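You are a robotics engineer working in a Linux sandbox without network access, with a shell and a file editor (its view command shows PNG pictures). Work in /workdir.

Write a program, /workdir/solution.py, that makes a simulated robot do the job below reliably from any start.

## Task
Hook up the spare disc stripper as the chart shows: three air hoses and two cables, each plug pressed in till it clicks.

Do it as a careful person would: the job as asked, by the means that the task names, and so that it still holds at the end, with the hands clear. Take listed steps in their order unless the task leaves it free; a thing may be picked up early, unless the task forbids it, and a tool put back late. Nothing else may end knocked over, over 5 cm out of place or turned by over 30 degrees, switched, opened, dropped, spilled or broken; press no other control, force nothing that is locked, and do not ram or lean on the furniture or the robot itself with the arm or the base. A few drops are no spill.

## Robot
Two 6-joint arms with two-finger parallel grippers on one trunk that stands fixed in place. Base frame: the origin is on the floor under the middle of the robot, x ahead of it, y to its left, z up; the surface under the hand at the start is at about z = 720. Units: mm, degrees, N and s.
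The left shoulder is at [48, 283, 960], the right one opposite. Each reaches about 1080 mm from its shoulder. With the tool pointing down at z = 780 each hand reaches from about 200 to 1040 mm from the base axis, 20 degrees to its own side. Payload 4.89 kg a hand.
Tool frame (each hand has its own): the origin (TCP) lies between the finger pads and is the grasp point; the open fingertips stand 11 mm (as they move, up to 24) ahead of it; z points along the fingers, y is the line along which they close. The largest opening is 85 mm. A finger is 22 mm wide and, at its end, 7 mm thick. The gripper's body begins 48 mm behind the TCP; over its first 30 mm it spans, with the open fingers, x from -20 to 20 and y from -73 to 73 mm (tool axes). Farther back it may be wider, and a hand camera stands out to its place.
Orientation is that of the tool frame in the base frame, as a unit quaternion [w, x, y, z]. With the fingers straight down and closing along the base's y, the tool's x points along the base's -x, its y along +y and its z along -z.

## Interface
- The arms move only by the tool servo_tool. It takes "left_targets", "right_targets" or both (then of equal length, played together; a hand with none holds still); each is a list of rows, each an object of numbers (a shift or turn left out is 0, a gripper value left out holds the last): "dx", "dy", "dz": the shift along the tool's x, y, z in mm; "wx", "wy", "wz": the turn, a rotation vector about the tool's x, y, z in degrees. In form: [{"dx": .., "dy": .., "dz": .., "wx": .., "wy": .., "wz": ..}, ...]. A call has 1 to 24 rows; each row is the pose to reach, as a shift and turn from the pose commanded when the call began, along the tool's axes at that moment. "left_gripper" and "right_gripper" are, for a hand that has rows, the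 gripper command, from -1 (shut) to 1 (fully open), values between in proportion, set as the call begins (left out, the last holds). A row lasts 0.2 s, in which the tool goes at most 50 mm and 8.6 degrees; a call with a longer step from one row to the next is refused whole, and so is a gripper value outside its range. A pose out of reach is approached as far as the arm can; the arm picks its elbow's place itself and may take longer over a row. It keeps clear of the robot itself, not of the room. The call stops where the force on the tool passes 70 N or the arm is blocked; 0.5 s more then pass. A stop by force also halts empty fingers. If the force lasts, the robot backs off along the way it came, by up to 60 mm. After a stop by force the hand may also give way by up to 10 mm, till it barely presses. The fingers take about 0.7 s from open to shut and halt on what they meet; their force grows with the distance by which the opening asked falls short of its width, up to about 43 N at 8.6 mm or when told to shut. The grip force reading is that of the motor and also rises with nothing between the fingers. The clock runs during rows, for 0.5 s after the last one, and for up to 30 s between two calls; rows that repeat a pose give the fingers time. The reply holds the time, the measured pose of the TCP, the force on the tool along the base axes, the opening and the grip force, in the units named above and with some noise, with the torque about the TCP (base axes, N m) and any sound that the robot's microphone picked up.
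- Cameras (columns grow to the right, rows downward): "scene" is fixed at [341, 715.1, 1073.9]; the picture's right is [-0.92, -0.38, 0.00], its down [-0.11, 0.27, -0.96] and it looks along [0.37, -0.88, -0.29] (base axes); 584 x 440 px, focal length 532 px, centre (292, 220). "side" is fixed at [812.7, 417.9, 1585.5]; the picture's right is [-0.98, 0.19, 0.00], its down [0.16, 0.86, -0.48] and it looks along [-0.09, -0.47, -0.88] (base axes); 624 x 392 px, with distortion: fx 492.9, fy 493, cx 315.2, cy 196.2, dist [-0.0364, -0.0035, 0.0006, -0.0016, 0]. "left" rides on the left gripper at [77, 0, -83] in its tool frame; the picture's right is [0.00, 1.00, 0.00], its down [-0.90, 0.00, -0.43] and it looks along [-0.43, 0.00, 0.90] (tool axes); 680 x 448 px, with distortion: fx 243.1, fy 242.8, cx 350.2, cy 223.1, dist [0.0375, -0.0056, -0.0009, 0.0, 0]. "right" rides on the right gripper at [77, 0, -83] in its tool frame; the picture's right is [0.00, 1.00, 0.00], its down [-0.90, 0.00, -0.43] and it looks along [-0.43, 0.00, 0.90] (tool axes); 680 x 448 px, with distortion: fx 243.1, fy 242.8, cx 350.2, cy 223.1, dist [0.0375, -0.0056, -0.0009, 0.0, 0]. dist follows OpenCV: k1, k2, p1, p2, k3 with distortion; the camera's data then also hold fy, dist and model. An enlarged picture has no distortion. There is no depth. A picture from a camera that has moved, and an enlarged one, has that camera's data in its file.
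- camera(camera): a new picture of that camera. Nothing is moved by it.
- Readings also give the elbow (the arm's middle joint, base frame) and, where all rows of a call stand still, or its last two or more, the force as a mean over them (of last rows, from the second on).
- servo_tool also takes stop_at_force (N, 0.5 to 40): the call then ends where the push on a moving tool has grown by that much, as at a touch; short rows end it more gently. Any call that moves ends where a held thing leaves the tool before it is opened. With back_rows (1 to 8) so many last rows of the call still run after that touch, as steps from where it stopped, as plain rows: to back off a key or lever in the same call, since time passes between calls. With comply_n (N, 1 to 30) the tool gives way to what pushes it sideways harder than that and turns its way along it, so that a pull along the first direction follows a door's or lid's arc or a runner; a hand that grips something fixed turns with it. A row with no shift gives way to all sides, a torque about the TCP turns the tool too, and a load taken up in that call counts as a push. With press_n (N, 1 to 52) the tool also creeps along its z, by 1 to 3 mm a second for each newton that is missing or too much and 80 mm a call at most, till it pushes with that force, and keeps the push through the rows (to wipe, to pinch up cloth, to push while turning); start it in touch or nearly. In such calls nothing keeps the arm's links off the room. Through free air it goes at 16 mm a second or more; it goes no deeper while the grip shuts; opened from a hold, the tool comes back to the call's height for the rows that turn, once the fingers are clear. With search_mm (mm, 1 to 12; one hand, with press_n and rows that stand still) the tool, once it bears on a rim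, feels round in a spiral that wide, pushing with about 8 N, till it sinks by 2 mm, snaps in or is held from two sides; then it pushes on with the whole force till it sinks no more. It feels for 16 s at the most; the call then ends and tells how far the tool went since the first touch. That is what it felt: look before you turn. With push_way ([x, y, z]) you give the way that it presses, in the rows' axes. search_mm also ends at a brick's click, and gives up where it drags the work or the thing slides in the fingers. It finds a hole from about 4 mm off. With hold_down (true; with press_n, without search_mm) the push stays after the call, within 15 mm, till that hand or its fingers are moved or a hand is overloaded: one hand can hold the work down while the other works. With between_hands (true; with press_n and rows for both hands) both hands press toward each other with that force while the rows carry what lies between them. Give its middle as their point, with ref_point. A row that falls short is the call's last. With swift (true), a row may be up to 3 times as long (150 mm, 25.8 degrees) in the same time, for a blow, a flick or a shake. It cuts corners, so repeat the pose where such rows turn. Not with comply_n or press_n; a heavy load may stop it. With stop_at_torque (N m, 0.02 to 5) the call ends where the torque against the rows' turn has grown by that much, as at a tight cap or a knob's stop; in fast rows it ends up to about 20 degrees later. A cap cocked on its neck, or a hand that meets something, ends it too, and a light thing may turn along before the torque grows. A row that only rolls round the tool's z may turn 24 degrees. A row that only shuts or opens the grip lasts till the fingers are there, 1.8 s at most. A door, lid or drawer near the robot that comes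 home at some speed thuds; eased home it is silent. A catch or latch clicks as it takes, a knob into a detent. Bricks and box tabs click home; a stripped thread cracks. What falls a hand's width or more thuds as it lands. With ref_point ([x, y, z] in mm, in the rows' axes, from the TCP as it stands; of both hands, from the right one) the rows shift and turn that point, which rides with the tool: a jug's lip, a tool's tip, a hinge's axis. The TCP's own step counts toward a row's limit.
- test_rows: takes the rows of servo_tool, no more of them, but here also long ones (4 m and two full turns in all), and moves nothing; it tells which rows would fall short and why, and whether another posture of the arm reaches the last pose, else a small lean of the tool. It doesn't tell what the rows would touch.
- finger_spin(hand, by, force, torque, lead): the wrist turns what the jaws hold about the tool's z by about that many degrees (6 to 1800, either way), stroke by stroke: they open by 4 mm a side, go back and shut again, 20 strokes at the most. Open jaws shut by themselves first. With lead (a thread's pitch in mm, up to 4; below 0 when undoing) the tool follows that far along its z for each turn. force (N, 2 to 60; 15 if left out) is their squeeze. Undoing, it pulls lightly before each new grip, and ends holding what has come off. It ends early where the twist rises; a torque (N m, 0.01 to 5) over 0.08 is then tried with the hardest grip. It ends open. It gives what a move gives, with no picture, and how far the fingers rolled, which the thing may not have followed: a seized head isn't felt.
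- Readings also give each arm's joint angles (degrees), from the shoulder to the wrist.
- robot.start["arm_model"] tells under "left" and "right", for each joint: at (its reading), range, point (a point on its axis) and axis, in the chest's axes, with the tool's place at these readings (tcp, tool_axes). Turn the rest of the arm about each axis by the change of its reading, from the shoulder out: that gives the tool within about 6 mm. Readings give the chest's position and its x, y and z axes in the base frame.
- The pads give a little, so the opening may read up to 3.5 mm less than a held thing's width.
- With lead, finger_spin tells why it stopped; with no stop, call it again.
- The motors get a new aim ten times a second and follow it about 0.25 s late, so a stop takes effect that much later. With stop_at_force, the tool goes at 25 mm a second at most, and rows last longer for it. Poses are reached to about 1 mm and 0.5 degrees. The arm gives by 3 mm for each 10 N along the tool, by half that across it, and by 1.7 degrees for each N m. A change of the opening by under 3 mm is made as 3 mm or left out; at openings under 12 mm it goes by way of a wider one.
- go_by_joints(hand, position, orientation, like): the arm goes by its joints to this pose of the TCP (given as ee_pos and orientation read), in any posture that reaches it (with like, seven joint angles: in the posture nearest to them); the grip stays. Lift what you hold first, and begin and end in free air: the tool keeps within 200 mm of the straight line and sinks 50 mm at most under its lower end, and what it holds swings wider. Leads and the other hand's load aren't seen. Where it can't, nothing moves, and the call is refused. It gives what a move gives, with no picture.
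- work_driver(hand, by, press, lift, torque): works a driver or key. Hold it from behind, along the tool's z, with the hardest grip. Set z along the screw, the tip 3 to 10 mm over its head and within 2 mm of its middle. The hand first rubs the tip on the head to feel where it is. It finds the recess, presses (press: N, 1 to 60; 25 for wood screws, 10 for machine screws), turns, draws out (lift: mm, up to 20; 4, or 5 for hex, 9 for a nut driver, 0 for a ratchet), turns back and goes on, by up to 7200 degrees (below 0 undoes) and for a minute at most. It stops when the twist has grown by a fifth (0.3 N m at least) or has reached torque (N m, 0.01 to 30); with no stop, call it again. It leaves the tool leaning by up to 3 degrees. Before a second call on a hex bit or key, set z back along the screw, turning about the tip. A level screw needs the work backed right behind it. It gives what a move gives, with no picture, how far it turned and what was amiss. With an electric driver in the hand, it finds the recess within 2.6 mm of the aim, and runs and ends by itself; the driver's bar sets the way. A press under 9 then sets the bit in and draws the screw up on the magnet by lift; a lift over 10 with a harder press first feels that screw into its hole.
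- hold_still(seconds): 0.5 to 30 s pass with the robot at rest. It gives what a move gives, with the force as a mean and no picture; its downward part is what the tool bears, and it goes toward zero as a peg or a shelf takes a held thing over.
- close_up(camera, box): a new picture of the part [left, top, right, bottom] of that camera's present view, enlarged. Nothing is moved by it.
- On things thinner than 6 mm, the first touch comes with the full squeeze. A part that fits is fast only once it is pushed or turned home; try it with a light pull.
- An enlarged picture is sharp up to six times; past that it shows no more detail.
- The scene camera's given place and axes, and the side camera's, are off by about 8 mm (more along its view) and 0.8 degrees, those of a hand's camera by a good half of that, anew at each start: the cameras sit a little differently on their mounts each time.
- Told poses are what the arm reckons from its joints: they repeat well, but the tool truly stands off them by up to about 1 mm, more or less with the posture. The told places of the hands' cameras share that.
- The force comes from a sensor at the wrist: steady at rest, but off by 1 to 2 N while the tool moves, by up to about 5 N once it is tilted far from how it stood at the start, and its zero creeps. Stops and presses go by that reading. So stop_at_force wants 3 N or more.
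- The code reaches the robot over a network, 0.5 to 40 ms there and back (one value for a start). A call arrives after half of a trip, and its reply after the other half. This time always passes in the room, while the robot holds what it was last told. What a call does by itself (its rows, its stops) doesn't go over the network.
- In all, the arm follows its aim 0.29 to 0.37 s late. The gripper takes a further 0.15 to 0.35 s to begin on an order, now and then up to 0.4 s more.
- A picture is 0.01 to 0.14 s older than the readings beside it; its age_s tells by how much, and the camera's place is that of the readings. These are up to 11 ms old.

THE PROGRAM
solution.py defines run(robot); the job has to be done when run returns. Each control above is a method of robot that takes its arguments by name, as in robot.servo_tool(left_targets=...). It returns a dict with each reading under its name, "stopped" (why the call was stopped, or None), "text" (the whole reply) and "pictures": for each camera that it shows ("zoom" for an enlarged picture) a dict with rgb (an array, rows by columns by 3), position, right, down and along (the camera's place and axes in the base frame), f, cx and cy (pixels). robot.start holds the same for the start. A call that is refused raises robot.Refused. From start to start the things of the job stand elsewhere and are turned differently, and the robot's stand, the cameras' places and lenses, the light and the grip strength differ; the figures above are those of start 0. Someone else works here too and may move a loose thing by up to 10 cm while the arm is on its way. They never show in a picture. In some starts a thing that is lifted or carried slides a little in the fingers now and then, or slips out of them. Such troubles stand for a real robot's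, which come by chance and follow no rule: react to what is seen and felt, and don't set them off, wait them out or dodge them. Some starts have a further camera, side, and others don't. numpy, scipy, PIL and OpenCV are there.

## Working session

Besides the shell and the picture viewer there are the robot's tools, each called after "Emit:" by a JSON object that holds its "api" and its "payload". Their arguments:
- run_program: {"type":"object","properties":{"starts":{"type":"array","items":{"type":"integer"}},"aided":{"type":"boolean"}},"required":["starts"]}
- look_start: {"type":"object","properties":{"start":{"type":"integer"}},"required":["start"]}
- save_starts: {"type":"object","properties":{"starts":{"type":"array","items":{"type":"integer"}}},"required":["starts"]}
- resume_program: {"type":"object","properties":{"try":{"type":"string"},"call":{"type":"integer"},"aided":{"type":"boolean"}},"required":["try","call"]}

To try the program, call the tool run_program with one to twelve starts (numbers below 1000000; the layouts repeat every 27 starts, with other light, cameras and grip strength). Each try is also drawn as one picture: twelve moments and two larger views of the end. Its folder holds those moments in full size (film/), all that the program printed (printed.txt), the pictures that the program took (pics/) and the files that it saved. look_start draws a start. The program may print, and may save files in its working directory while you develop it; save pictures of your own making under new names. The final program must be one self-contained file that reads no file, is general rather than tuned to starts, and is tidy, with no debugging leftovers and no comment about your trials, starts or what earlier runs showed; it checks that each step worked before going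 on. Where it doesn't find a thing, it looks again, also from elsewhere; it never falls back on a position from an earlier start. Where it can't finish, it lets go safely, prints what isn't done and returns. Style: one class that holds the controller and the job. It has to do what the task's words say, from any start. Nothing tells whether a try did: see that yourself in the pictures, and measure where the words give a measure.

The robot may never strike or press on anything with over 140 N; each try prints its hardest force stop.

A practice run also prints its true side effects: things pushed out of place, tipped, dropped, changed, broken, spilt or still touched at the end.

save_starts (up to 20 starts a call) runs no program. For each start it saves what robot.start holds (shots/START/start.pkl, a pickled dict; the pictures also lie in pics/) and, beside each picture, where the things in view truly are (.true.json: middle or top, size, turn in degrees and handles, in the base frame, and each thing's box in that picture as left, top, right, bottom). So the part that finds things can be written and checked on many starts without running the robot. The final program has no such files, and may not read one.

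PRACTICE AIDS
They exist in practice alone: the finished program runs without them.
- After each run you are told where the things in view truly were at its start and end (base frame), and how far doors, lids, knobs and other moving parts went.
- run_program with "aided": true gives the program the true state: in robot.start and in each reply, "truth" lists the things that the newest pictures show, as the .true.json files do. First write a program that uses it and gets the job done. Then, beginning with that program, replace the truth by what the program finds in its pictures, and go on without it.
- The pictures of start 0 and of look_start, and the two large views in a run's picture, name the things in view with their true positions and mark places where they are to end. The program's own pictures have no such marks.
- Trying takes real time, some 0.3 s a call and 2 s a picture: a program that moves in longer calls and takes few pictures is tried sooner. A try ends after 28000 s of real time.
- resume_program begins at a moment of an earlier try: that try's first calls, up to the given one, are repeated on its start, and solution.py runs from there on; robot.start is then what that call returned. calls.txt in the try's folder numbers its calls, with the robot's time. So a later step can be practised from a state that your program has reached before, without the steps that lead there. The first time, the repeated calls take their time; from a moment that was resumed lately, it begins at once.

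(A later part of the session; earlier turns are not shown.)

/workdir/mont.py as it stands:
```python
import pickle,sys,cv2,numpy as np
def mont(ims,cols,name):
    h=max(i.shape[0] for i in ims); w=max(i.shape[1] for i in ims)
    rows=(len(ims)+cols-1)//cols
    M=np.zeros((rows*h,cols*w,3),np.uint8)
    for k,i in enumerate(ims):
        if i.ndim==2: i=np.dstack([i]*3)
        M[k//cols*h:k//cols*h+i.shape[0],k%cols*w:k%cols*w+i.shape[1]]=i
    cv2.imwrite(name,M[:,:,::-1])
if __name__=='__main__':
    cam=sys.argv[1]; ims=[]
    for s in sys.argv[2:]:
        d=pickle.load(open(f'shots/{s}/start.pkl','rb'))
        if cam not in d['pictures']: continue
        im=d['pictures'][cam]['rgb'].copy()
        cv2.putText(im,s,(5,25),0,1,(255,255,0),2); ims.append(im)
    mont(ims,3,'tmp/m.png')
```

```bash
cd /workdir && cat src/d_job.py
```

```text
# ---------------------------------------------------------------- the robot and its job

def cheapest(grasps):
    return min(grasps, key=lambda grasp: grasp.cost, default=None)


class Hookup:
    """The controller of the two arms and the job that they do."""

    def __init__(self, robot):
        self.robot = robot
        self.reply = robot.start
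        self.start_poses = {hand: self.pose(hand) for hand in HANDS}
        self.mounts = {hand: np.zeros(6) for hand in HANDS}
        self.white = {}
        self.plate = self.chart = None
        self.views = []
        self.seated = set()
        self.tried, self.laid = [], []
        self.popped = False

    # ------------------------------------------------------------ moving

    def pose(self, hand):
        w, x, y, z = self.reply[hand + "_orientation"]
        return np.array(self.reply[hand + "_ee_pos"], float), Rotation.from_quat([x, y, z, w]).as_matrix()

    def opening(self, hand):
        return self.reply[hand + "_opening"]

    def holds_something(self, hand):
        return self.opening(hand) > 1.2

    def holds_plug(self, hand):
        return abs(self.opening(hand) - 2 * BODY_RADIUS) < 2.5

    def force(self, hand):
        return np.array(self.reply.get(hand + "_mean force") or self.reply[hand + "_wrist_force"], float)

    def heard(self, sound):
        return sound in self.reply["text"].partition("heard:")[2]

    def servo(self, **arguments):
        """One call of the arms; false if it was refused, stopped or fell short."""
        try:
            self.reply = self.robot.servo_tool(**arguments)
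        except self.robot.Refused:
            return False
        self.popped |= self.heard("pop")
        return not self.reply["stopped"] and "out of reach" not in self.reply["text"]

    def follow(self, paths, **options):
        """Lead each hand through its list of poses; false if something stopped it."""
        count = max(map(len, paths.values()))
        for first in range(0, count, 24):
            rows = {}
            for hand, path in paths.items():
                position, axes = self.pose(hand)
                poses = [path[min(i, len(path) - 1)] for i in range(first, min(count, first + 24))]
                steps = [np.r_[(p - position) @ axes, turn_vector(axes.T @ a)].tolist() for p, a in poses]
                rows[hand + "_targets"] = [dict(zip(("dx", "dy", "dz", "wx", "wy", "wz"), s)) for s in steps]
            if not self.servo(**rows, **options):
                return False
        return True

    def move(self, hand, *goals, step=45.0, **options):
        return self.follow({hand: route(hand, [self.pose(hand), *goals], step)}, **options)

    def haul(self, hand, *goals):
        """Move with a lead in tow, slowly enough to stop where it snags."""
        return self.move(hand, *goals, step=18, stop_at_force=SNAG_FORCE)

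    def move_both(self, *goals):
        """Move both hands, wide open, through goals that each give a pose for both."""
        paths = {hand: route(hand, [self.pose(hand)] + [goal[hand] for goal in goals + goals[-1:]]) for hand in HANDS}
        return self.follow(paths, left_gripper=1, right_gripper=1)

    def grip(self, hand, opening):
        self.servo(**{hand + "_targets": STAND_STILL, hand + "_gripper": opening / 42.5 - 1})

    def park(self, hand):
        goal = np.array([480.0, SIDE[hand] * 540, 1020]), tool_axes()
        if np.linalg.norm(goal[0] - self.pose(hand)[0]) > 20:
            self.move(hand, goal)

    def let_go(self, hand, way):
        """Open the fingers, draw them clear along the given way and bring the hand up on its own side."""
        self.grip(hand, 27)
        clear = shifted(self.pose(hand), 45 * way)
        self.move(hand, clear, step=15)
        self.move(hand, overhead(clear), self.lookouts(0)[hand])

    # ------------------------------------------------------------ looking

    def lookouts(self, x, y=170, z=230, yaw=0, lean=0):
        """Mirrored poses of both hands over the plate, y counted from the middle of its sockets."""
        return {hand: (plate_to_base(self.plate, [x, ROW_MIDDLE + SIDE[hand] * y, z]),
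                       tool_axes(self.plate[3] + SIDE[hand] * yaw, (0, lean, 0))) for hand in HANDS}

    def picture(self, hand):
        return self.robot.camera(camera=hand)["pictures"][hand]

    def view(self, hand, picture):
        view = add_colours(make_view(picture, self.mounts[hand]), self.white[hand])
        view.open = open_field(view, self.pose(hand), self.opening(hand) - 2)
        return view

    def close_up(self, hand, point, radius):
        """An enlarged view of what lies within the radius of a point, or None if it is out of sight."""
        wide = make_view(self.robot.start["pictures"][hand], self.mounts[hand])
        position, axes = self.pose(hand)
        start_position, start_axes = self.start_poses[hand]
        at_start = start_position + start_axes @ ((point - position) @ axes)
        size = np.array(wide.rgb.shape[1::-1])
        pixel = project(wide, at_start)
        if np.any(abs(pixel - size / 2) > size / 2 - 10):
            return None
        reach = radius * wide.focal[0] / ((at_start - wide.origin) @ wide.axes[:, 2])
        half = size * np.clip(reach / size[1], 1 / 12, 1 / 2)
        middle = np.clip(pixel, half, size - half)
        box = np.rint(np.r_[middle - half, middle + half]).astype(int).tolist()
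        return self.view(hand, self.robot.close_up(camera=hand, box=box)["pictures"]["zoom"])

    def socket(self, name):
        return plate_to_base(self.plate, SOCKETS[name])

    def calibrate(self):
        """Find the plate, and from its sockets how the cameras sit on the hands; false if that fails."""
        for x, y, z in ((677, 170, 950), (620, 260, 1000), (760, 200, 1000)):
            self.move_both({hand: (np.array([x, SIDE[hand] * y, z], float), tool_axes()) for hand in HANDS})
            pictures = {hand: self.picture(hand) for hand in HANDS}
            for hand in HANDS:
                if self.plate is None:
                    self.plate = find_plate(make_view(pictures[hand], self.mounts[hand]))
            if self.plate is not None:
                break
        else:
            return False
        first_pictures, sightings, error = pictures, [], np.inf
        for place in (None, (40, 170, 140, 0, 15), (0, 200, 160, -75), (0, 210, 160, 75), (-10, 170, 150, 0, -45)):
            if place:
                self.move_both(self.lookouts(*place))
                pictures = {hand: self.picture(hand) for hand in HANDS}
            for hand, picture in pictures.items():
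                found = find_sockets(make_view(picture, self.mounts[hand]), {n: self.socket(n) for n in SOCKETS}, 19)
                if found:
                    sightings.append((hand, picture, found))
                    self.plate, self.mounts, error = adjust(self.plate, self.mounts, sightings)
        for hand, picture in first_pictures.items():
            self.white[hand] = white_of(make_view(picture, self.mounts[hand]), self.plate)
        return error < 1.5

    def survey(self, x, y):
        """Take a wide picture with each hand from a lookout."""
        self.move_both(self.lookouts(x, y))
        return [self.view(hand, self.picture(hand)) for hand in HANDS]

    def guess_plugs(self, views, colour):
        """Where loose plugs of a colour may lie, the likeliest first and no place twice."""
        anchors = self.seated.intersection(CHART[colour])

        def allowed(points):
            free = self.clearance(points) > 2
            for name in anchors:
                free &= np.linalg.norm(points - self.socket(name), axis=-1) < LEAD_LENGTH[colour] + 40
            return free

        guesses, lookalikes = [], PAINTED_BLOCKS.get(colour, []) + [seated_box(name) for name in anchors]
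        for guess in plug_guesses(views, colour, self.plate, allowed, lookalikes):
            known = [other.centre for other in guesses]
            if guess.likeness > 0.35 and self.is_loose(guess) and not near(guess.centre, known, 20):
                guesses.append(guess)
        return guesses

    def is_loose(self, plug):
        places = [self.socket(name) + height * UP for name in self.seated for height in (10, 20, 30)]
        return self.clearance(plug.centre) > 1 and not near(plug.centre, places, 13)

    def find_plugs(self, colour, count):
        """Up to so many loose plugs of a colour, each confirmed in enlarged pictures."""
        plugs, self.views = [], []
        lookouts = [BACK_LOOKOUT, FRONT_LOOKOUT][::-1 if colour == "blue" else 1] + FURTHER_LOOKOUTS
        for number, lookout in enumerate(lookouts):
            views = self.survey(*lookout)
            self.views += views
            for guess in self.guess_plugs(views, colour)[:count + 3]:
                known = [plug.centre for plug in plugs]
                if len(plugs) < count and not near(guess.centre, known, 14):
                    plug = self.confirm(guess)
                    if plug and self.is_loose(plug) and not near(plug.centre, known, 14):
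                        plugs.append(plug)
            if len(plugs) == count or (plugs and number):
                break
        return plugs

    def confirm(self, guess):
        """The plug that enlarged pictures from both hands show at a guess, or None."""
        views = [view for view in (self.close_up(hand, guess.centre, 42) for hand in HANDS) if view]
        fits = [fit for fit in (measure_plug(view, guess) for view in views) if fit]
        if not fits:
            return None
        best = max(fits, key=lambda fit: fit.support)
        fits += [measure_plug(view, best) for view in views if view.origin is not best.eye]
        seconds = [fit for fit in fits if fit and fit.eye is not best.eye
                   and angle_between(fit.axis, best.axis) < 20 and np.linalg.norm(fit.centre - best.centre) < 20]
        if seconds and best.support > 0.55:
            return fuse([best, max(seconds, key=lambda fit: fit.support)])
        return fuse([best]) if best.support > 0.68 else None

    def look_again(self, hand, plug):
        """A plug as the nearby hand now sees it, or None."""
        view = self.close_up(hand, plug.centre, 42)
        fit = view and measure_plug(view, plug)
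        if not fit or angle_between(fit.axis, plug.axis) > 40:
            return None
        unmoved = np.linalg.norm(np.cross(fit.centre - plug.centre, unit(fit.centre - fit.eye))) < 2
        return fuse([fit] + plug.fits if unmoved else [fit])

    def look_in_hand(self, grasp):
        """Measure how the plug now sits between the fingers; returns it as seen there, or None."""
        position, axes = self.pose(grasp.hand)
        view = self.holds_plug(grasp.hand) and self.close_up(
            grasp.hand, position + axes @ (grasp.held.centre - 3 * grasp.held.axis), 31)
        held = view and measure_held(view, (position, axes), grasp.plug.colour, grasp.held)
        grasp.held = held or grasp.held
        return held or None

    # ------------------------------------------------------------ room to move

    def clearance(self, points):
        """The distance of points from the bench, the stripper, its seated plugs and the chart."""
        plugs = [seated_box(name) for name in self.seated]
        gaps = box_distance(base_to_plate(self.plate, points), [PLATE] + BLOCKS + FITTINGS + plugs)
        if self.chart is not None:
            local = base_to_plate(self.chart, points)
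            before = local @ np.cross(CHART_SLOPE, [0, 1, 0])
            gaps = np.minimum(gaps, np.maximum(before, abs(local[..., 1]) - CHART_HALF_WIDTH - 8) - 4)
        return np.minimum(gaps, points[..., 2] - BENCH_Z)

    def solid(self, points):
        """Where no lead can be; well in front of the plate one may hang down over the bench's edge."""
        return (self.clearance(points) < 0) & (base_to_plate(self.plate, points)[..., 0] > PLATE[0] - 80)

    def has_room(self, hand, poses, opening, margin=1.1):
        """Whether the arm reaches these poses with the hand clear of everything solid."""
        arms = [posture(hand, *pose) for pose in poses]
        if not all(arm.reaches for arm in arms):
            return False
        corners = np.concatenate([arm.corners for arm in arms])
        if (SIDE[hand] * np.r_[corners, [p for p, _ in poses]][:, 1]).min() < -300:
            return False
        return self.clearance(corners).min() > 60 and all(
            self.clearance(position + hand_points(opening) @ axes.T).min() > margin for position, axes in poses)

    def clutter(self, points):
        """For points near the bench: 0 where a wide picture shows it or the plate bare, up to 1 where none does."""
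        on_plate = box_distance(base_to_plate(self.plate, points) * [1, 1, 0], [PLATE])
        bare = np.zeros(points.shape[:-1])
        for view in self.views:
            pixels = project(view, points)
            match = (sample(view.maps["grey"], pixels) * (on_plate < 3)
                     + sample(view.maps["bench"], pixels) * (on_plate > -3))
            bare = np.maximum(bare, np.minimum(match, 1) * sample(view.open, pixels))
        return 1 - bare

    # ------------------------------------------------------------ planning

    def anchor(self, colour):
        """The socket that already holds one end of a lead, or None."""
        return next((self.socket(name) for name in CHART[colour] if name in self.seated), None)

    def grasps(self, plug, styles, radius=BODY_RADIUS, openings=(22,)):
        """The ways to take a plug, or a thinner piece of lead, in these styles that have room; the best first."""
        steepness, anchor = abs(plug.axis[2]), self.anchor(plug.colour)
        outward = -heading(self.plate[3]) if anchor is None else unit(plug.centre - anchor)
        _, top, across = plug_frame(plug.axis, UP if steepness < 0.9 else outward).T
        grasps = []
        for opening in openings:
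            spots = [plug.centre + (GRIP_STATION + s) * plug.axis + side * t * across - radius / 2 * top
                     for s in (-6, 0, 6) for t in np.linspace(radius + 4, opening / 2 + 8, 4) for side in (-1, 1)]
            crowding = 150 * self.clutter(np.array(spots)).mean() + (openings[0] - opening)
            for (cost, lean, depth, camera_side), roll in itertools.product(styles, ROLLS):
                held, to_wrist = hold(lean, depth, camera_side), heading(roll)[:2] @ [top, across]
                pose = tool_pose(held, plug.centre, plug.axis, to_wrist)
                cost += crowding + abs(roll) * (1 - 0.85 * steepness)
                grasps += [Record(plug=plug, hand=hand, held=held, to_wrist=to_wrist, pose=pose, opening=opening,
                                  cost=cost - SIDE[hand] * plug.centre[1] / 100, socket=None, overhang=0, aim=plug)
                           for hand in HANDS if pose[1][2, 2] < -0.35]
        for grasp in sorted(grasps, key=lambda grasp: grasp.cost):
            arm = posture(grasp.hand, *grasp.pose)
< truncated lines 291-449 >
...d(grasp.pose, gap * grasp.to_wrist) for gap in (18, 2.5)]
            wrist_flips = abs(posture(hand, *grasp.pose).roll - roll) > 90
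            if wrist_flips or not self.has_room(hand, way_in, grasp.opening, margin=-1):
                return False
            if (self.pose(hand)[0] - grasp.pose[0]) @ grasp.to_wrist > 25:
                self.move(hand, way_in[0], step=15)
            self.move(hand, grasp.pose, step=4, stop_at_force=6)
            before, plug = plug, self.look_again(hand, plug)
            if not plug or abs((plug.centre - before.centre) @ before.axis) < 2.5:
                break
        if (self.pose(hand)[0] - grasp.pose[0]) @ grasp.to_wrist > BODY_RADIUS:
            self.tried.append(grasp.plug.centre)
            return False
        return self.close_on_plug(hand) and self.move(hand, shifted(self.pose(hand), 45 * grasp.to_wrist), step=12)

    def close_on_plug(self, hand):
        """Shut the fingers on a plug, gently where a lead is wedged beside it; false if they do not get it."""
        self.grip(hand, 17)
        if self.opening(hand) > 18:
            self.grip(hand, 12.5)
            if not 14.8 < self.opening(hand) < 17.2:
                return False
        self.grip(hand, 0)
        return self.opening(hand) > 10

    def slackened(self, grasp, pose):
        """A pose drawn in toward the lead's seated plug, so far that the lead does not pull on it."""
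        anchor = self.anchor(grasp.plug.colour)
        if anchor is None:
            return pose
        offset = pose[0] + pose[1] @ grasp.held.centre - (anchor + 40 * UP)
        reach = np.sqrt(max((LEAD_LENGTH[grasp.plug.colour] - grasp.overhang) ** 2 - offset[2] ** 2, 0))
        return shifted(pose, min(reach - np.hypot(*offset[:2]), 0) * unit(offset * [1, 1, 0]))

    def lay_down(self, grasp):
        """Lay a held plug, or one that hangs on its held lead, on a clear spot or back where it was; let go."""
        hand, start = grasp.hand, self.pose(grasp.hand)
        if self.holds_something(hand):
            rest = self.resting_pose(grasp, start)[0] or grasp.pose
            touchdown = shifted(rest, 0.4 * grasp.overhang * rest[1] @ grasp.held.axis)
            line = base_to_plate(self.plate, np.linspace(start[0], rest[0], 30)) * [1, 1, 0]
            height = BENCH_Z + min((130 if box_distance(line, BLOCKS).min() < 25 else 65) + 0.9 * grasp.overhang, 175)
            raised = [self.slackened(grasp, (np.r_[(0.85 * a[0] + 0.15 * b[0])[:2], max(height, a[0][2])], a[1]))
                      for a, b in ((start, rest), (touchdown, start))]
            if not self.haul(hand, *raised, shifted(rest, 12 * UP)) and self.holds_something(hand):
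                rest = grasp.pose
                self.haul(hand, shifted(start, max(self.pose(hand)[0][2] - start[0][2] - 15, 0) * UP), start)
            if self.holds_something(hand):
                self.move(hand, rest, step=4, stop_at_force=5)
                self.laid.append(rest[0] + rest[1] @ grasp.held.centre)
        self.let_go(hand, UP)

    def lay_out(self, grasp):
        """Lift a whole lead off the plate by its held plug, and lay it out on the bench behind."""
        hand, colour, side = grasp.hand, grasp.plug.colour, SIDE[grasp.hand]
        near_end, far_end = plate_to_base(self.plate, [[160, ROW_MIDDLE + side * y, BODY_RADIUS] for y in (240, -70)])
        top, axes = shifted(self.pose(hand), (LEAD_LENGTH[colour] + 30) * UP)
        self.haul(hand, (top, axes), within_reach(hand, (np.r_[far_end[:2], top[2]], axes)))
        grasp.aim = Record(colour=colour, centre=near_end, axis=unit(near_end - far_end))
        self.lay_down(grasp)

    def tug(self, grasp):
        """Take a lead near its loose plug and lay that end somewhere better."""
        hand = grasp.hand
        self.tried.append(grasp.plug.centre)
        if not self.approach(grasp):
            return self.let_go(hand, UP)
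        self.move(hand, shifted(grasp.pose, -6 * grasp.to_wrist), step=4, stop_at_force=9)
        self.grip(hand, 0)
        self.haul(hand, shifted(self.pose(hand), 30 * UP))
        self.lay_down(grasp)

    def handle(self, grasp):
        """Pick a plug up and plug it in, or else lay it down; one that came with another lead is put back."""
        hand = grasp.hand
        self.tried.append(grasp.plug.centre)
        if not self.pick(grasp):
            return self.let_go(hand, grasp.to_wrist)
        held = self.look_in_hand(grasp)
        if self.opening(hand) > 2 * BODY_RADIUS + 0.4 or (held and not held.alone):
            self.tried.append(grasp.plug.centre)
            self.move(hand, grasp.pose, step=5, stop_at_force=5)
            return self.let_go(hand, grasp.to_wrist)
        home = grasp.socket and held and len(pad_contact(held)) > 20 and self.seating_pose(grasp)
        if home and self.carry(hand, home):
            return self.plug_in(grasp)
        return self.lay_down(grasp)

    def carry(self, hand, home):
        """Stand a plug up over its socket; from behind, cross the plate only there, clear of other leads' arches."""
        start, back, ready = self.pose(hand), heading(self.plate[3]), shifted(home, HOVER * UP)
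        before = shifted(ready, 10 * UP - 40 * back)
        behind = np.clip((start[0] - before[0]) @ back, 0, 180)
        high = shifted(before, max(BENCH_Z + (150 if behind else 115) - before[0][2], 0) * UP)
        turning = route(hand, [start, high])
        abreast = (high[0] + behind * back, turning[len(turning) // 2][1]) if behind else high
        raised = shifted(start, (abreast[0] - start[0]) * [0.3, 0.3, 1])
        return self.move(hand, raised, abreast, high, before, ready, step=22)

    # ------------------------------------------------------------ at the socket

    def plug_in(self, grasp):
        """Press a plug into the socket under it and let go; with no click, sweep the socket and try again."""
        hand = grasp.hand
        for stroke in [None] + SWEEPS:
            home = self.line_up(grasp)
            if not home:
                break
            if stroke:
                self.sweep(grasp, home, stroke)
            clicked = self.insert(hand, home)
            fully_down = self.holds_plug(hand) and (self.pose(hand)[0] - home[0])[2] < 1
            if clicked or (fully_down and stroke == SWEEPS[-1]):
                self.seated.add(grasp.socket)
                self.laid.clear()
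                return self.let_go(hand, -home[1][:, 2])
            self.move(hand, shifted(self.pose(hand), 18 * UP), shifted(home, HOVER * UP), step=4)
        if self.holds_plug(hand):
            self.lay_down(grasp)
        else:
            self.let_go(hand, -self.pose(hand)[1][:, 2])
            self.inspect([grasp.socket])

    def line_up(self, grasp):
        """Stand a held plug upright over its socket; returns the tool pose that seats it, or None."""
        for _ in range(4):
            self.look_in_hand(grasp)
            home = self.holds_plug(grasp.hand) and self.seating_pose(grasp)
            if not home:
                break
            if angle_between(self.pose(grasp.hand)[1] @ grasp.held.axis, -UP) < 10:
                return home
            self.move(grasp.hand, shifted(home, HOVER * UP), step=6)
        return None

    def sweep(self, grasp, home, stroke):
        """Draw the pin low across its socket, as far as there is room; this pushes off a lead that lies there."""
        hand, low = grasp.hand, shifted(home, (PIN_LENGTH + 1.5) * UP)
        offsets = np.linspace(*stroke, 26) @ [heading(self.plate[3]), heading(self.plate[3] + 90)]
        path = [shifted(low, offset) for offset in offsets
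                if self.clearance(self.socket(grasp.socket) + offset + 11 * UP) > 9
                and self.has_room(hand, [shifted(low, offset)], 2 * BODY_RADIUS)]
        if path:
            self.move(hand, shifted(path[0], 17 * UP), step=10)
            self.move(hand, path[0], path[-1], step=4, stop_at_force=7)
            self.move(hand, shifted(self.pose(hand), 20 * UP), shifted(home, HOVER * UP), step=10)

    def has_entered(self, hand, home):
        return self.pose(hand)[0][2] < home[0][2] + PIN_LENGTH - 2.3

    def push(self, hand, depth, unloaded):
        """Go down by a depth, and give way to the side as far as the force asks."""
        sideways = np.clip(SIDEWAYS_GIVE * (self.force(hand) - unloaded), -1.5, 1.5) * [1, 1, 0]
        goal = shifted(self.pose(hand), sideways - depth * UP)
        self.move(hand, goal, goal, step=3)

    def feel_for_hole(self, hand, home):
        """Let the pin find its hole, then take back most of the hand's stray, which has only tilted the plug."""
        down = (-UP @ self.pose(hand)[1]).tolist()
        self.servo(**{hand + "_targets": STAND_STILL}, press_n=9, search_mm=4, push_way=down)
        stray = (self.pose(hand)[0] - home[0]) * [1, 1, 0]
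        goal = shifted(self.pose(hand), np.clip(stray, -1.2, 1.2) - stray)
        self.move(hand, goal, goal, step=3)

    def insert(self, hand, home):
        """Set the pin into its socket, press harder step by step and ease off; true if it clicked."""
        over = shifted(home, (PIN_LENGTH + 4) * UP)
        self.move(hand, over, over, step=8)
        unloaded = self.force(hand)
        self.push(hand, 10, unloaded)
        if not self.has_entered(hand, home):
            self.feel_for_hole(hand, home)
        for force in (8, 17, 23, 28):
            short = self.pose(hand)[0][2] - home[0][2]
            if self.heard("snap") or not self.has_entered(hand, home) or short < -3:
                break
            missing = force - (self.force(hand) - unloaded)[2]
            self.push(hand, max(short - 3, 0) * (force < 10) + max(UPWARD_GIVE * missing, 1), unloaded)
        clicked = self.heard("snap")
        self.push(hand, -UPWARD_GIVE * (self.force(hand) - unloaded)[2], unloaded)
        return clicked or self.heard("snap")

    def unplug(self, name, gap=0):
        """Draw a plug that stands this far out of its socket; returns the grasp that holds it, or None."""
        self.seated.discard(name)
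        plug = Record(colour=COLOUR_OF[name], centre=self.socket(name) + (SEATED_HEIGHT + gap) * UP, axis=-UP)
        for hand in sorted(HANDS, key=lambda hand: -SIDE[hand] * plug.centre[1]):
            grasp = Record(plug=plug, hand=hand, held=hold(45, 8), opening=27, socket=name, overhang=0, aim=plug)
            if home := self.seating_pose(grasp):
                grasp.pose, grasp.to_wrist = shifted(home, gap * UP), -home[1][:, 2]
                if self.approach(grasp) and self.move(hand, grasp.pose, step=5, stop_at_force=10):
                    self.grip(hand, 0)
                    if 13 < self.opening(hand) < 17.5:
                        self.move(hand, shifted(home, HOVER * UP), step=4)
                        return grasp
                self.let_go(hand, grasp.to_wrist)
        self.seated.add(name)
        return None

    def reseat(self, gaps):
        """Draw the plugs that stand out of their sockets by these gaps, and plug them in anew."""
        for name, gap in gaps.items():
            if grasp := self.unplug(name, gap):
                self.plug_in(grasp)

    # ------------------------------------------------------------ the job

    def connect(self, colour):
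        """Plug in both ends of a lead; where the second cannot be had, draw the first again and start afresh."""
        self.plug_loose_ends(colour)
        done = self.seated.intersection(CHART[colour])
        if len(done) == 1 and (grasp := self.unplug(*done)):
            self.lay_out(grasp)
            self.plug_loose_ends(colour)

    def plug_loose_ends(self, colour):
        """Look for a lead's loose plugs and handle the best placed one, till none is left or none can be had."""
        tugs = 0
        for attempt in range(12):
            if self.popped:
                self.reseat(self.inspect(sorted(self.seated)))
            names = [name for name in CHART[colour] if name not in self.seated]
            if not names:
                return
            plugs = self.find_plugs(colour, len(names))
            grasp = self.plan_plugging(plugs, names)
            if attempt < 2 and len(names) == 2:
                grasp = self.plan_drawing(plugs) or grasp
            if not grasp or (attempt < 4 and self.would_coil(grasp)):
                grasp = self.plan_shifting(plugs) or grasp
            # Once it is plugged in, the grey cable runs over the steel and among the hoses: no place for a tug.
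            may_tug = len(names) == 2 or (tugs < 2 and colour != "grey")
            if grasp:
                self.handle(grasp)
            elif may_tug and (grasp := self.plan_tugging(colour, plugs)):
                self.tug(grasp)
                tugs += len(names) == 1
            else:
                return

    def inspect(self, names):
        """See from the front which of these sockets hold a plug; returns the gaps of those that are not home."""
        self.popped &= not self.seated.issubset(names)
        readings = {}
        for place in INSPECTION_LOOKOUTS:
            doubtful = [name for name in names if not readings.get(name) or np.median(readings[name]) > HOME_GAP]
            if not doubtful:
                break
            if self.move_both(self.lookouts(-90), self.lookouts(*place)):
                for name in doubtful:
                    view = self.close_up(HANDS[SOCKETS[name][1] < ROW_MIDDLE], self.socket(name) + 20 * UP, 32)
                    gap = view and measure_standing(view, COLOUR_OF[name], self.socket(name))
                    readings.setdefault(name, []).extend([] if gap is None else [gap])
            self.move_both(self.lookouts(-90))
        gaps = {name: np.median(seen) for name, seen in readings.items() if seen}
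        self.seated = self.seated.difference(readings).union(gaps)
        return {name: gap for name, gap in gaps.items() if gap > HOME_GAP}

    def run(self):
        """Connect the leads in the chart's order, look all plugs over and make good what is amiss."""
        if not self.calibrate():
            print("Not done: the stripper's sockets were not found, so nothing is plugged in.")
            return
        for lookout in [BACK_LOOKOUT] + FURTHER_LOOKOUTS[:2]:
            if self.chart is None:
                self.chart = find_chart(self.survey(*lookout), self.plate)
        gaps = {}
        for _ in range(5):
            self.reseat(gaps)
            for colour in CHART:
                self.connect(colour)
            gaps = self.inspect(sorted(self.seated))
            missing = [name for name in SOCKETS if name in gaps or name not in self.seated]
            if not missing:
                break
            self.tried.clear()
        for hand in HANDS:
            self.park(hand)
        print("Not done: no plug is seen home in " + ", ".join(missing) if missing else "All ten plugs are home.")


def run(robot):
    Hookup(robot).run()
```

```bash
cd /workdir && sed -n 288,452p src/d_job.py
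```

```text
                           for hand in HANDS if pose[1][2, 2] < -0.35]
        for grasp in sorted(grasps, key=lambda grasp: grasp.cost):
            arm = posture(grasp.hand, *grasp.pose)
            if arm.reaches and abs(arm.roll) < 163:
                way_in = [shifted(grasp.pose, gap * grasp.to_wrist) for gap in (0, 10, 25, 45)]
                if self.has_room(grasp.hand, way_in + [overhead(way_in[-1])], grasp.opening):
                    yield grasp

    def seating_pose(self, grasp):
        """The tool pose with the held plug home in its socket, or None."""
        for yaw in (0, -15, 15, -30, 30):
            pose = tool_pose(grasp.held, self.socket(grasp.socket) + SEATED_HEIGHT * UP, -UP,
                             -heading(self.plate[3] + SIDE[grasp.hand] * yaw))
            if self.has_room(grasp.hand, [shifted(pose, gap * UP) for gap in (4, 70)], 27):
                return pose
        return None

    def trouble(self, plug, name, other):
        """How badly the other, loose plug of a lead would be placed once this one is in the named socket."""
        offset = (other.centre - self.socket(name)) * [1, 1, 0]
        distance, span = np.linalg.norm(offset), LEAD_LENGTH[plug.colour] - 60
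        local = base_to_plate(self.plate, self.socket(name) + offset * span / distance) * [1, 1, 0]
        overtaken = (plug.centre - other.centre)[1] * offset[1] > 0
        coiled = local[0] > 0 and offset[1] * TOWARD_MATE[name] < 0.3 * distance
        return ((0.05 if local[0] > 0 else 0.2) * max(distance - span, 0) + 0.2 * max(span - distance, 0)
                + max(45 - box_distance(local, BLOCKS), 0) + 0.4 * max(-130 - local[0], 0)
                + 10 * overtaken + 40 * coiled)

    def would_coil(self, grasp):
        """Whether a second plug would go from the far side of the first to a socket at the end of the row.

        That winds the lead round the first plug, and the coil then lies on a socket.
        """
        plug, behind = grasp.plug, grasp.plug.centre[0] > self.plate[0]
        return (self.anchor(plug.colour) is not None and grasp.socket in END_SOCKETS
                and plug.axis[1] * TOWARD_MATE[grasp.socket] > (0 if behind else 0.45))

    def setbacks(self, plug):
        return sum(np.linalg.norm(plug.centre - place) < 15 for place in self.tried)

    def plan_plugging(self, plugs, names):
        """The best grasp from which a plug goes straight into one of the sockets, or None."""
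        plans = []
        for plug, name in itertools.product(plugs, names):
            if self.setbacks(plug) < 2:
                for grasp in itertools.islice(self.grasps(plug, PLUGGING_STYLES), 12):
                    grasp.socket = name
                    if self.seating_pose(grasp):
                        grasp.cost += 40 * self.setbacks(plug) + ((plug.centre - self.socket(name))[1] / 70) ** 2
                        grasp.cost += sum(self.trouble(plug, name, other) for other in plugs if other is not plug)
                        plans.append(grasp)
                        break
        return cheapest(plans)

    def resting_pose(self, grasp, start):
        """A tool pose that lays a plug down near the grasp's aim, clear and easy to take (or None), and its cost."""
        hand, plug, roll = grasp.hand, grasp.aim, posture(grasp.hand, *start).roll
        places = level_grid([40, ROW_MIDDLE, BODY_RADIUS], 180, LAYING_HALF_WIDTH, 12).reshape(-1, 3)
        places = plate_to_base(self.plate, places[box_distance(places * [1, 1, 0], [PLATE]) > 25])
        moves, anchor = np.linalg.norm(places - plug.centre, axis=1), self.anchor(plug.colour)
        good = (moves > 30) & (moves < 420)
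        if anchor is not None:
            good &= abs(np.linalg.norm(places - anchor, axis=1) - LEAD_LENGTH[plug.colour] + 90) < 35
        if not good.any():
            return None, np.inf
        places, moves = places[good], moves[good]
        mate_side = sum(TOWARD_MATE[name] for name in self.seated.intersection(CHART[plug.colour]))
        repeats = sum(np.linalg.norm(places - place, axis=1) < 130 for place in self.laid)
        patch = level_grid([-8, 0, -5], 30, 28, 4)[::3].reshape(-1, 3)
        costs, angles = [], np.arange(-120, 121, 15.0)
        for angle in angles:
            axis = heading(angle)
            trail = (places - 120 * axis) - (plug.centre - 120 * plug.axis)
            if anchor is None:
                strain = 0.5 * np.linalg.norm(trail, axis=1) + 1.5 * np.maximum(-trail @ plug.axis, 0)
                strain += angle_between(axis, plug.axis)
            else:
                strain = 600 * np.linalg.norm(unit(places - anchor) - axis, axis=1) + 400 * (angle * mate_side <= 0)
            crowding = self.clutter(places[:, None] + patch @ turn([0, 0, angle]).T).mean(1)
            costs.append(1500 * crowding + 0.4 * moves + 160 * repeats + strain)
        for index in np.argsort(costs, axis=None)[:3000]:
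            axis, centre = heading(angles[index // len(places)]), places[index % len(places)]
            position, axes = tool_pose(grasp.held, centre - grasp.overhang * axis + 0.5 * UP, axis, UP)
            position[2] = max(position[2], BENCH_Z + 1 - (hand_points(27) @ axes[2]).min())
            if (abs(posture(hand, position, axes).roll - roll) < 180
                    and self.has_room(hand, [(position + gap * UP, axes) for gap in (1, 60)], 27)):
                takes = [tool_pose(hold(45, 6.5), centre + [20, 0, 0], turn([0, 0, swing]) @ axis, UP)
                         for swing in (-18, 0, 18)]
                if any(self.has_room(taker, takes, 28) for taker in HANDS):
                    return (position, axes), np.ravel(costs)[index]
        return None, np.inf

    def plan_shifting(self, plugs):
        """The best grasp with which to lay a plug somewhere better, or None."""
        plans = {}
        for number, plug in enumerate(plugs):
            if self.setbacks(plug) < 4:
                for grasp in itertools.islice(self.grasps(plug, SHIFTING_STYLES), 30):
                    plans.setdefault((number, grasp.hand, grasp.held.axis[0] > 0), grasp)
        for grasp in plans.values():
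            grasp.cost += 40 * self.setbacks(grasp.plug) + self.resting_pose(grasp, grasp.pose)[1] / 5
        return cheapest(grasp for grasp in plans.values() if grasp.cost < np.inf)

    def plan_drawing(self, plugs):
        """Where only one plug of a loose lead lies in the open: the grasp that draws the other out by it."""
        places = [base_to_plate(self.plate, plug.centre) * [1, 1, 0] for plug in plugs]
        free = [(plug, place) for plug, place in zip(plugs, places) if box_distance(place, CRAMPED) > 0]
        if len(free) != 1:
            return None
        plug, (x, y, _) = free[0]
        way = np.sign(plug.centre[1] - trace_lead(self.views, plug, 160, self.plate, self.solid)[0][-1, 1])
        y = np.clip(y + 230 * way, ROW_MIDDLE - LAYING_HALF_WIDTH, ROW_MIDDLE + LAYING_HALF_WIDTH)
        goal = plate_to_base(self.plate, [200 if x > 0 else -130, y, BODY_RADIUS])
        plans = []
        for grasp in itertools.islice(self.grasps(plug, SHIFTING_STYLES), 12):
            grasp.aim = Record(colour=plug.colour, centre=goal, axis=heading(80 * way))
            if rest := self.resting_pose(grasp, grasp.pose)[0]:
                grasp.cost += np.linalg.norm(rest[0] - goal) / 5
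                plans.append(grasp)
        return cheapest(plans)

    def plan_tugging(self, colour, plugs):
        """The best grasp of a lead, for when its plug cannot be taken or is not seen; or None."""
        if len(self.views) < 6:
            self.views += self.survey(*FURTHER_LOOKOUTS[0])
        traces = [trace_lead(self.views, plug, 140, self.plate, self.solid) for plug in plugs]
        if not plugs and self.anchor(colour) is not None:
            root = Record(colour=colour, centre=self.anchor(colour) + SEATED_HEIGHT * UP, axis=-UP)
            points, plainness = trace_lead(self.views, root, LEAD_LENGTH[colour], self.plate, self.solid)
            traces = [(points[:10:-1], plainness[:10:-1])]
        plans = []
        for points, plainness in traces:
            plainness[points[:, 2] < BENCH_Z - 3] = 0
            points[:, 2] = np.maximum(points[:, 2], BENCH_Z + 2)
            for i in range(2, len(points) - 1, 2):
                axis, doubt = unit(points[i - 1] - points[i + 1]), 1 - plainness[i - 1:i + 2].min()
                piece = Record(colour=colour, centre=points[i] - GRIP_STATION * axis, axis=axis)
                grasp = doubt < 0.8 and next(self.grasps(piece, TUGGING_STYLES, 2, (28, 17)), None)
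                if grasp:
                    grasp.overhang = 8 * i + 15
                    grasp.aim = Record(colour=colour, centre=piece.centre + grasp.overhang * axis, axis=axis)
                    grasp.cost += 0.3 * grasp.overhang + 80 * doubt + 40 * self.setbacks(piece)
                    plans.append(grasp)
        return cheapest(plans)

    # ------------------------------------------------------------ handling plugs

    def approach(self, grasp):
        """Clear the other arm away and bring the hand, opened just enough, close over its grasp."""
        self.park(HANDS[grasp.hand == "left"])
        above = shifted(grasp.pose, 45 * grasp.to_wrist)
        return self.move(grasp.hand, overhead(above), above, **{grasp.hand + "_gripper": grasp.opening / 42.5 - 1})

    def pick(self, grasp):
        """Take a plug, following it by eye until the fingers stand round it; false if it is not in them."""
        hand, roll = grasp.hand, posture(grasp.hand, *grasp.pose).roll
        plug = self.approach(grasp) and self.look_again(hand, grasp.plug)
        if not plug:
            return False
        for _ in range(3):
            grasp.pose = tool_pose(grasp.held, plug.centre, plug.axis, grasp.to_wrist)
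            way_in = [shifted(grasp.pose, gap * grasp.to_wrist) for gap in (18, 2.5)]
            wrist_flips = abs(posture(hand, *grasp.pose).roll - roll) > 90
            if wrist_flips or not self.has_room(hand, way_in, grasp.opening, margin=-1):
                return False
```

```bash
cd /workdir && cat story.py && python3 story.py runs/072_start772000 0 90 | cut -c1-220; ls runs/072_start772000/pics | head -70; ls runs/072_start772000/film
```

```text
import sys,json,glob,numpy as np
run=sys.argv[1]; a,b=int(sys.argv[2]),int(sys.argv[3])
C=[l.split() for l in open(f'runs/{run}/calls.txt')]
F=sorted((f for f in glob.glob(f'runs/{run}/pics/*.json') if '/000_' not in f),key=lambda f:int(f.split('/')[-1].split('_')[0]))
F=dict(zip([int(c[0]) for c in C if c[3]!='servo_tool'],F))
if len(sys.argv)>4: print(*[F[int(n)][:-4]+'png' for n in sys.argv[4:]]); sys.exit()
out=[];t0=0
for c in C:
    n,t,k=int(c[0]),float(c[1]),c[3]; dt=t-t0; t0=t
    if not a<=n<=b: continue
    if k=='servo_tool': out.append('s'); continue
    if k=='camera': out.append(f'W{n}:{t:.0f};'); continue
    j=json.load(open(F[n]))
    d,al=np.array(j['down']),np.array(j['along']); x=-0.9*d-0.43*al; z=-0.43*d+0.9*al; p=np.array(j['position'])-77*x+83*z
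    out.append('z' if p[2]>835 else f' {n}({p[0]:.0f},{p[1]:.0f},{p[2]:.0f})')
import re
s=''.join(out); s=re.sub(r'(s?W([\d:]+);W[\d:]+;z*)+',lambda m:f'\n{m[2]} W{m[0].count("W")//2} ',s); s=re.sub(r's{3,}',lambda m:f's{len(m[0])}',s); s=re.sub(r'z{3,}',lambda m:f'z{len(m[0])}',s); print(s)
000_left.json
000_left.png
000_right.json
000_right.png
000_scene.json
000_scene.png
000_side.json
000_side.png
002_left.json
002_left.png
003_right.json
003_right.png
006_left.json
006_left.png
007_right.json
007_right.png
009_left.json
009_left.png
010_right.json
010_right.png
013_left.json
013_left.png
014_right.json
014_right.png
016_left.json
016_left.png
017_right.json
017_right.png
020_left.json
020_left.png
021_right.json
021_right.png
024_left.json
024_left.png
025_right.json
025_right.png
026_zoom.json
026_zoom.png
027_zoom.json
027_zoom.png
028_zoom.json
028_zoom.png
032_zoom.json
032_zoom.png
036_zoom.json
036_zoom.png
041_zoom.json
041_zoom.png
050_left.json
050_left.png
051_right.json
051_right.png
052_zoom.json
052_zoom.png
053_zoom.json
053_zoom.png
054_zoom.json
054_zoom.png
058_zoom.json
058_zoom.png
062_zoom.json
062_zoom.png
067_zoom.json
067_zoom.png
071_zoom.json
071_zoom.png
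082_zoom.json
082_zoom.png
097_zoom.json
097_zoom.png
00_0s.png
01_40s.png
02_69s.png
03_106s.png
04_155s.png
05_223s.png
06_284s.png
07_393s.png
08_542s.png
09_709s.png
10_792s.png
11_905s.pngTraceback (most recent call last):
  File "/workdir/story.py", line 3, in <module>
    C=[l.split() for l in open(f'runs/{run}/calls.txt')]
                          ~~~~^^^^^^^^^^^^^^^^^^^^^^^^^
FileNotFoundError: [Errno 2] No such file or directory: 'runs/runs/072_start772000/calls.txt'
```

View /workdir/runs/072_start772000/film.png

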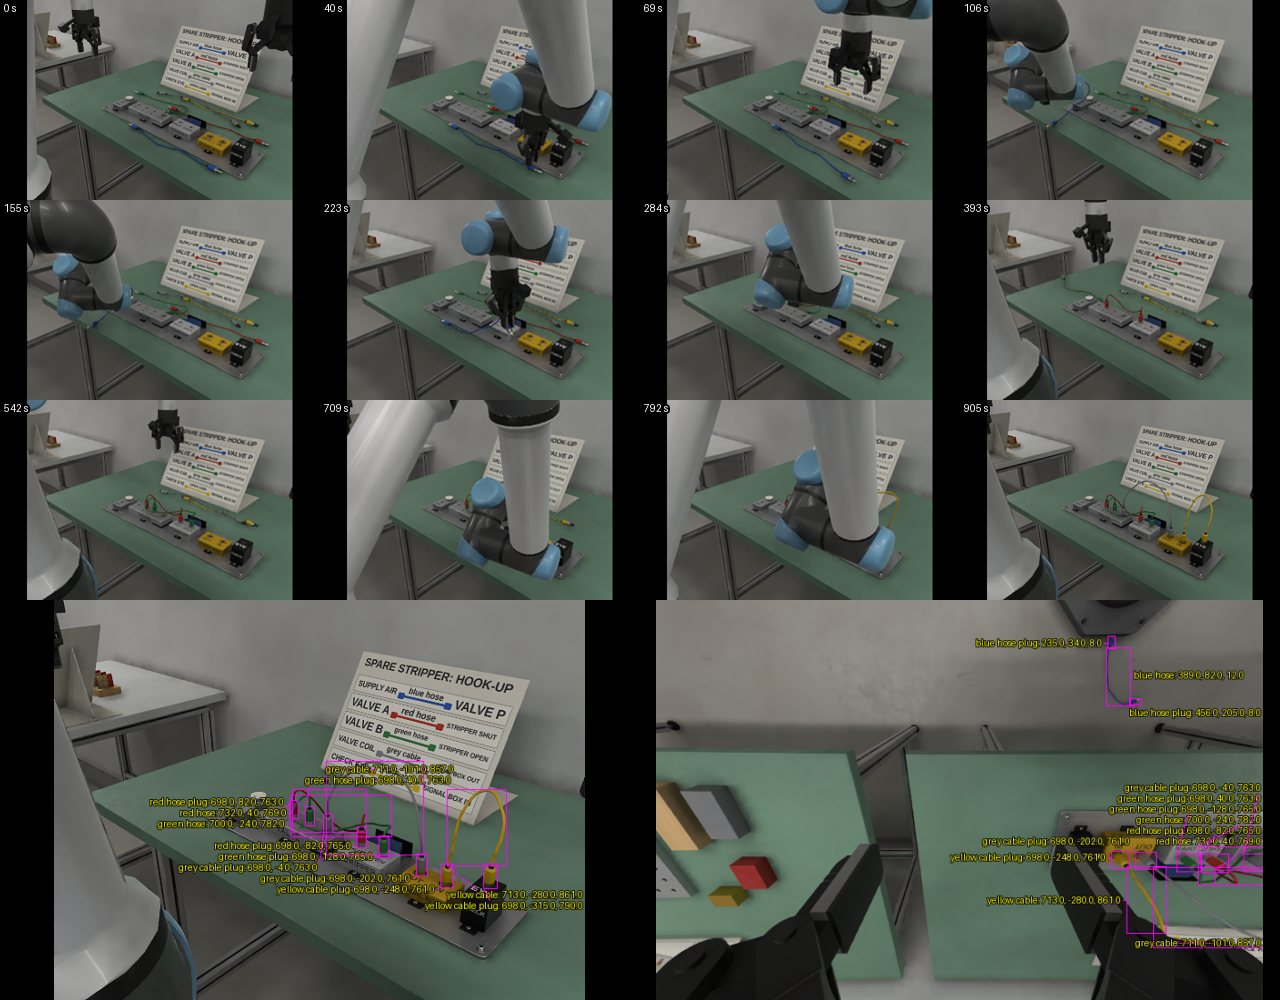

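```bash
cd /workdir && python3 story.py 072_start772000 0 230; head -30 runs/072_start772000/calls.txt; cat mm.py; cat crop.py
```

```text
20:26 W7 ss 27(597,-272,794)ss 30(598,-272,750)s3 34(598,-272,794)s5
41:64 W1 ss 48(560,-271,791)ss 51(560,-270,745)s3 55(560,-270,791)ss 58(658,200,810)s8 67(657,199,804)s11 79(657,199,805)s13 93(658,199,804)s11 105(656,199,806)s19
142:261 W6 ss 149(811,-308,791)ss 152(812,-308,746)s3 156(812,-308,791)ss 159(681,-83,817)s10
171:309 W1 ss 176(805,120,789)ss 179(805,121,747)s3 183(805,121,790)ss 186(679,82,815)s9
197:354 W1 ss 205(900,215,792)ss 208(901,214,746)s3 212(901,214,791)s5
227:400 W2 
1 2.5 s servo_tool
2 2.5 s camera
3 2.5 s camera
4 5.4 s servo_tool
5 5.4 s camera
6 5.5 s camera
7 9.2 s servo_tool
8 9.2 s camera
9 9.2 s camera
10 14.7 s servo_tool
11 14.7 s camera
12 14.7 s camera
13 18.4 s servo_tool
14 18.5 s camera
15 18.5 s camera
16 21.3 s servo_tool
17 21.3 s camera
18 21.4 s camera
19 26.4 s servo_tool
20 26.4 s camera
21 26.4 s camera
22 27.0 s close_up
23 27.1 s close_up
24 27.5 s close_up
25 34.7 s servo_tool
26 39.0 s servo_tool
27 39.0 s close_up
28 40.1 s servo_tool
29 42.0 s servo_tool
30 42.0 s close_up
import sys,cv2,numpy as np,os
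from mont import mont
cols=int(sys.argv[1]); sc=float(sys.argv[2]); ims=[]
for f in sys.argv[3:]:
    im=cv2.imread(f)[:,:,::-1].copy()
    if sc!=1: im=cv2.resize(im,None,fx=sc,fy=sc,interpolation=cv2.INTER_AREA if sc<1 else cv2.INTER_CUBIC)
    cv2.putText(im,os.path.basename(f)[:-4],(3,14),0,.5,(255,255,0),1); ims.append(im)
mont(ims,cols,'/workdir/tmp/m.png')
# top views of the plate cut from wide pictures of a final-build run: crop.py RUN platey calls...
import sys,subprocess,json
from lib import *
run,py=sys.argv[1],float(sys.argv[2]); N=sys.argv[3:]
F=subprocess.check_output(['python3','story.py',run,'0','0']+N,text=True).split(); T=[]
for n,f in zip(N,F):
    p=json.load(open(f[:-3]+'json')); p['rgb']=cv2.imread(f)
    if 'zoom' in f: im=cv2.resize(p['rgb'],(640,400))
    else:
        u,v=np.meshgrid(np.linspace(py+230,py-250,640),np.linspace(850,550,400))
        im=cv2.remap(p['rgb'],project(make_view(p,np.zeros(6)),np.stack([v,u,u*0+745],-1)).astype(np.float32),None,cv2.INTER_CUBIC)
    cv2.putText(im,n,(4,20),0,0.7,(0,255,255),2); T.append(im)
T+=[T[0]*0]*(-len(T)%3)
cv2.imwrite('tmp/m.png',np.vstack([np.hstack(T[i:i+3]) for i in range(0,len(T),3)]))
```

```bash
cd /workdir && python3 mm.py 3 0.8 $(python3 story.py 072_start772000 0 0 55 58 67 79 93 105); sed -n 55,128p runs/072_start772000/calls.txt | tr '\n' ';' | sed 's/ s servo_tool//g'
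```

```text
55 81.0 s close_up;56 86.8;57 88.8;58 88.9 s close_up;59 90.8;60 92.9;61 94.7;62 96.1;63 97.6;64 99.0;65 101.2;66 103.8;67 103.9 s close_up;68 105.6;69 109.3;70 110.9;71 112.3;72 114.3;73 116.2;74 117.6;75 119.0;76 120.5;77 122.5;78 125.1;79 125.2 s close_up;80 126.8;81 131.6;82 134.0;83 135.4;84 137.5;85 144.8;86 146.2;87 148.1;88 149.5;89 150.9;90 152.4;91 154.6;92 157.2;93 157.2 s close_up;94 158.8;95 163.2;96 165.2;97 166.7;98 168.7;99 170.5;100 171.9;101 173.4;102 174.8;103 177.0;104 179.7;105 179.7 s close_up;106 181.1;107 185.5;108 187.8;109 189.2;110 191.2;111 194.0;112 195.4;113 197.3;114 198.7;115 200.2;116 201.6;117 203.8;118 206.4;119 223.4;120 234.5;121 236.2;122 237.8;123 239.3;124 244.1;125 247.6;126 247.6 s camera;127 247.6 s camera;128 250.3;
```

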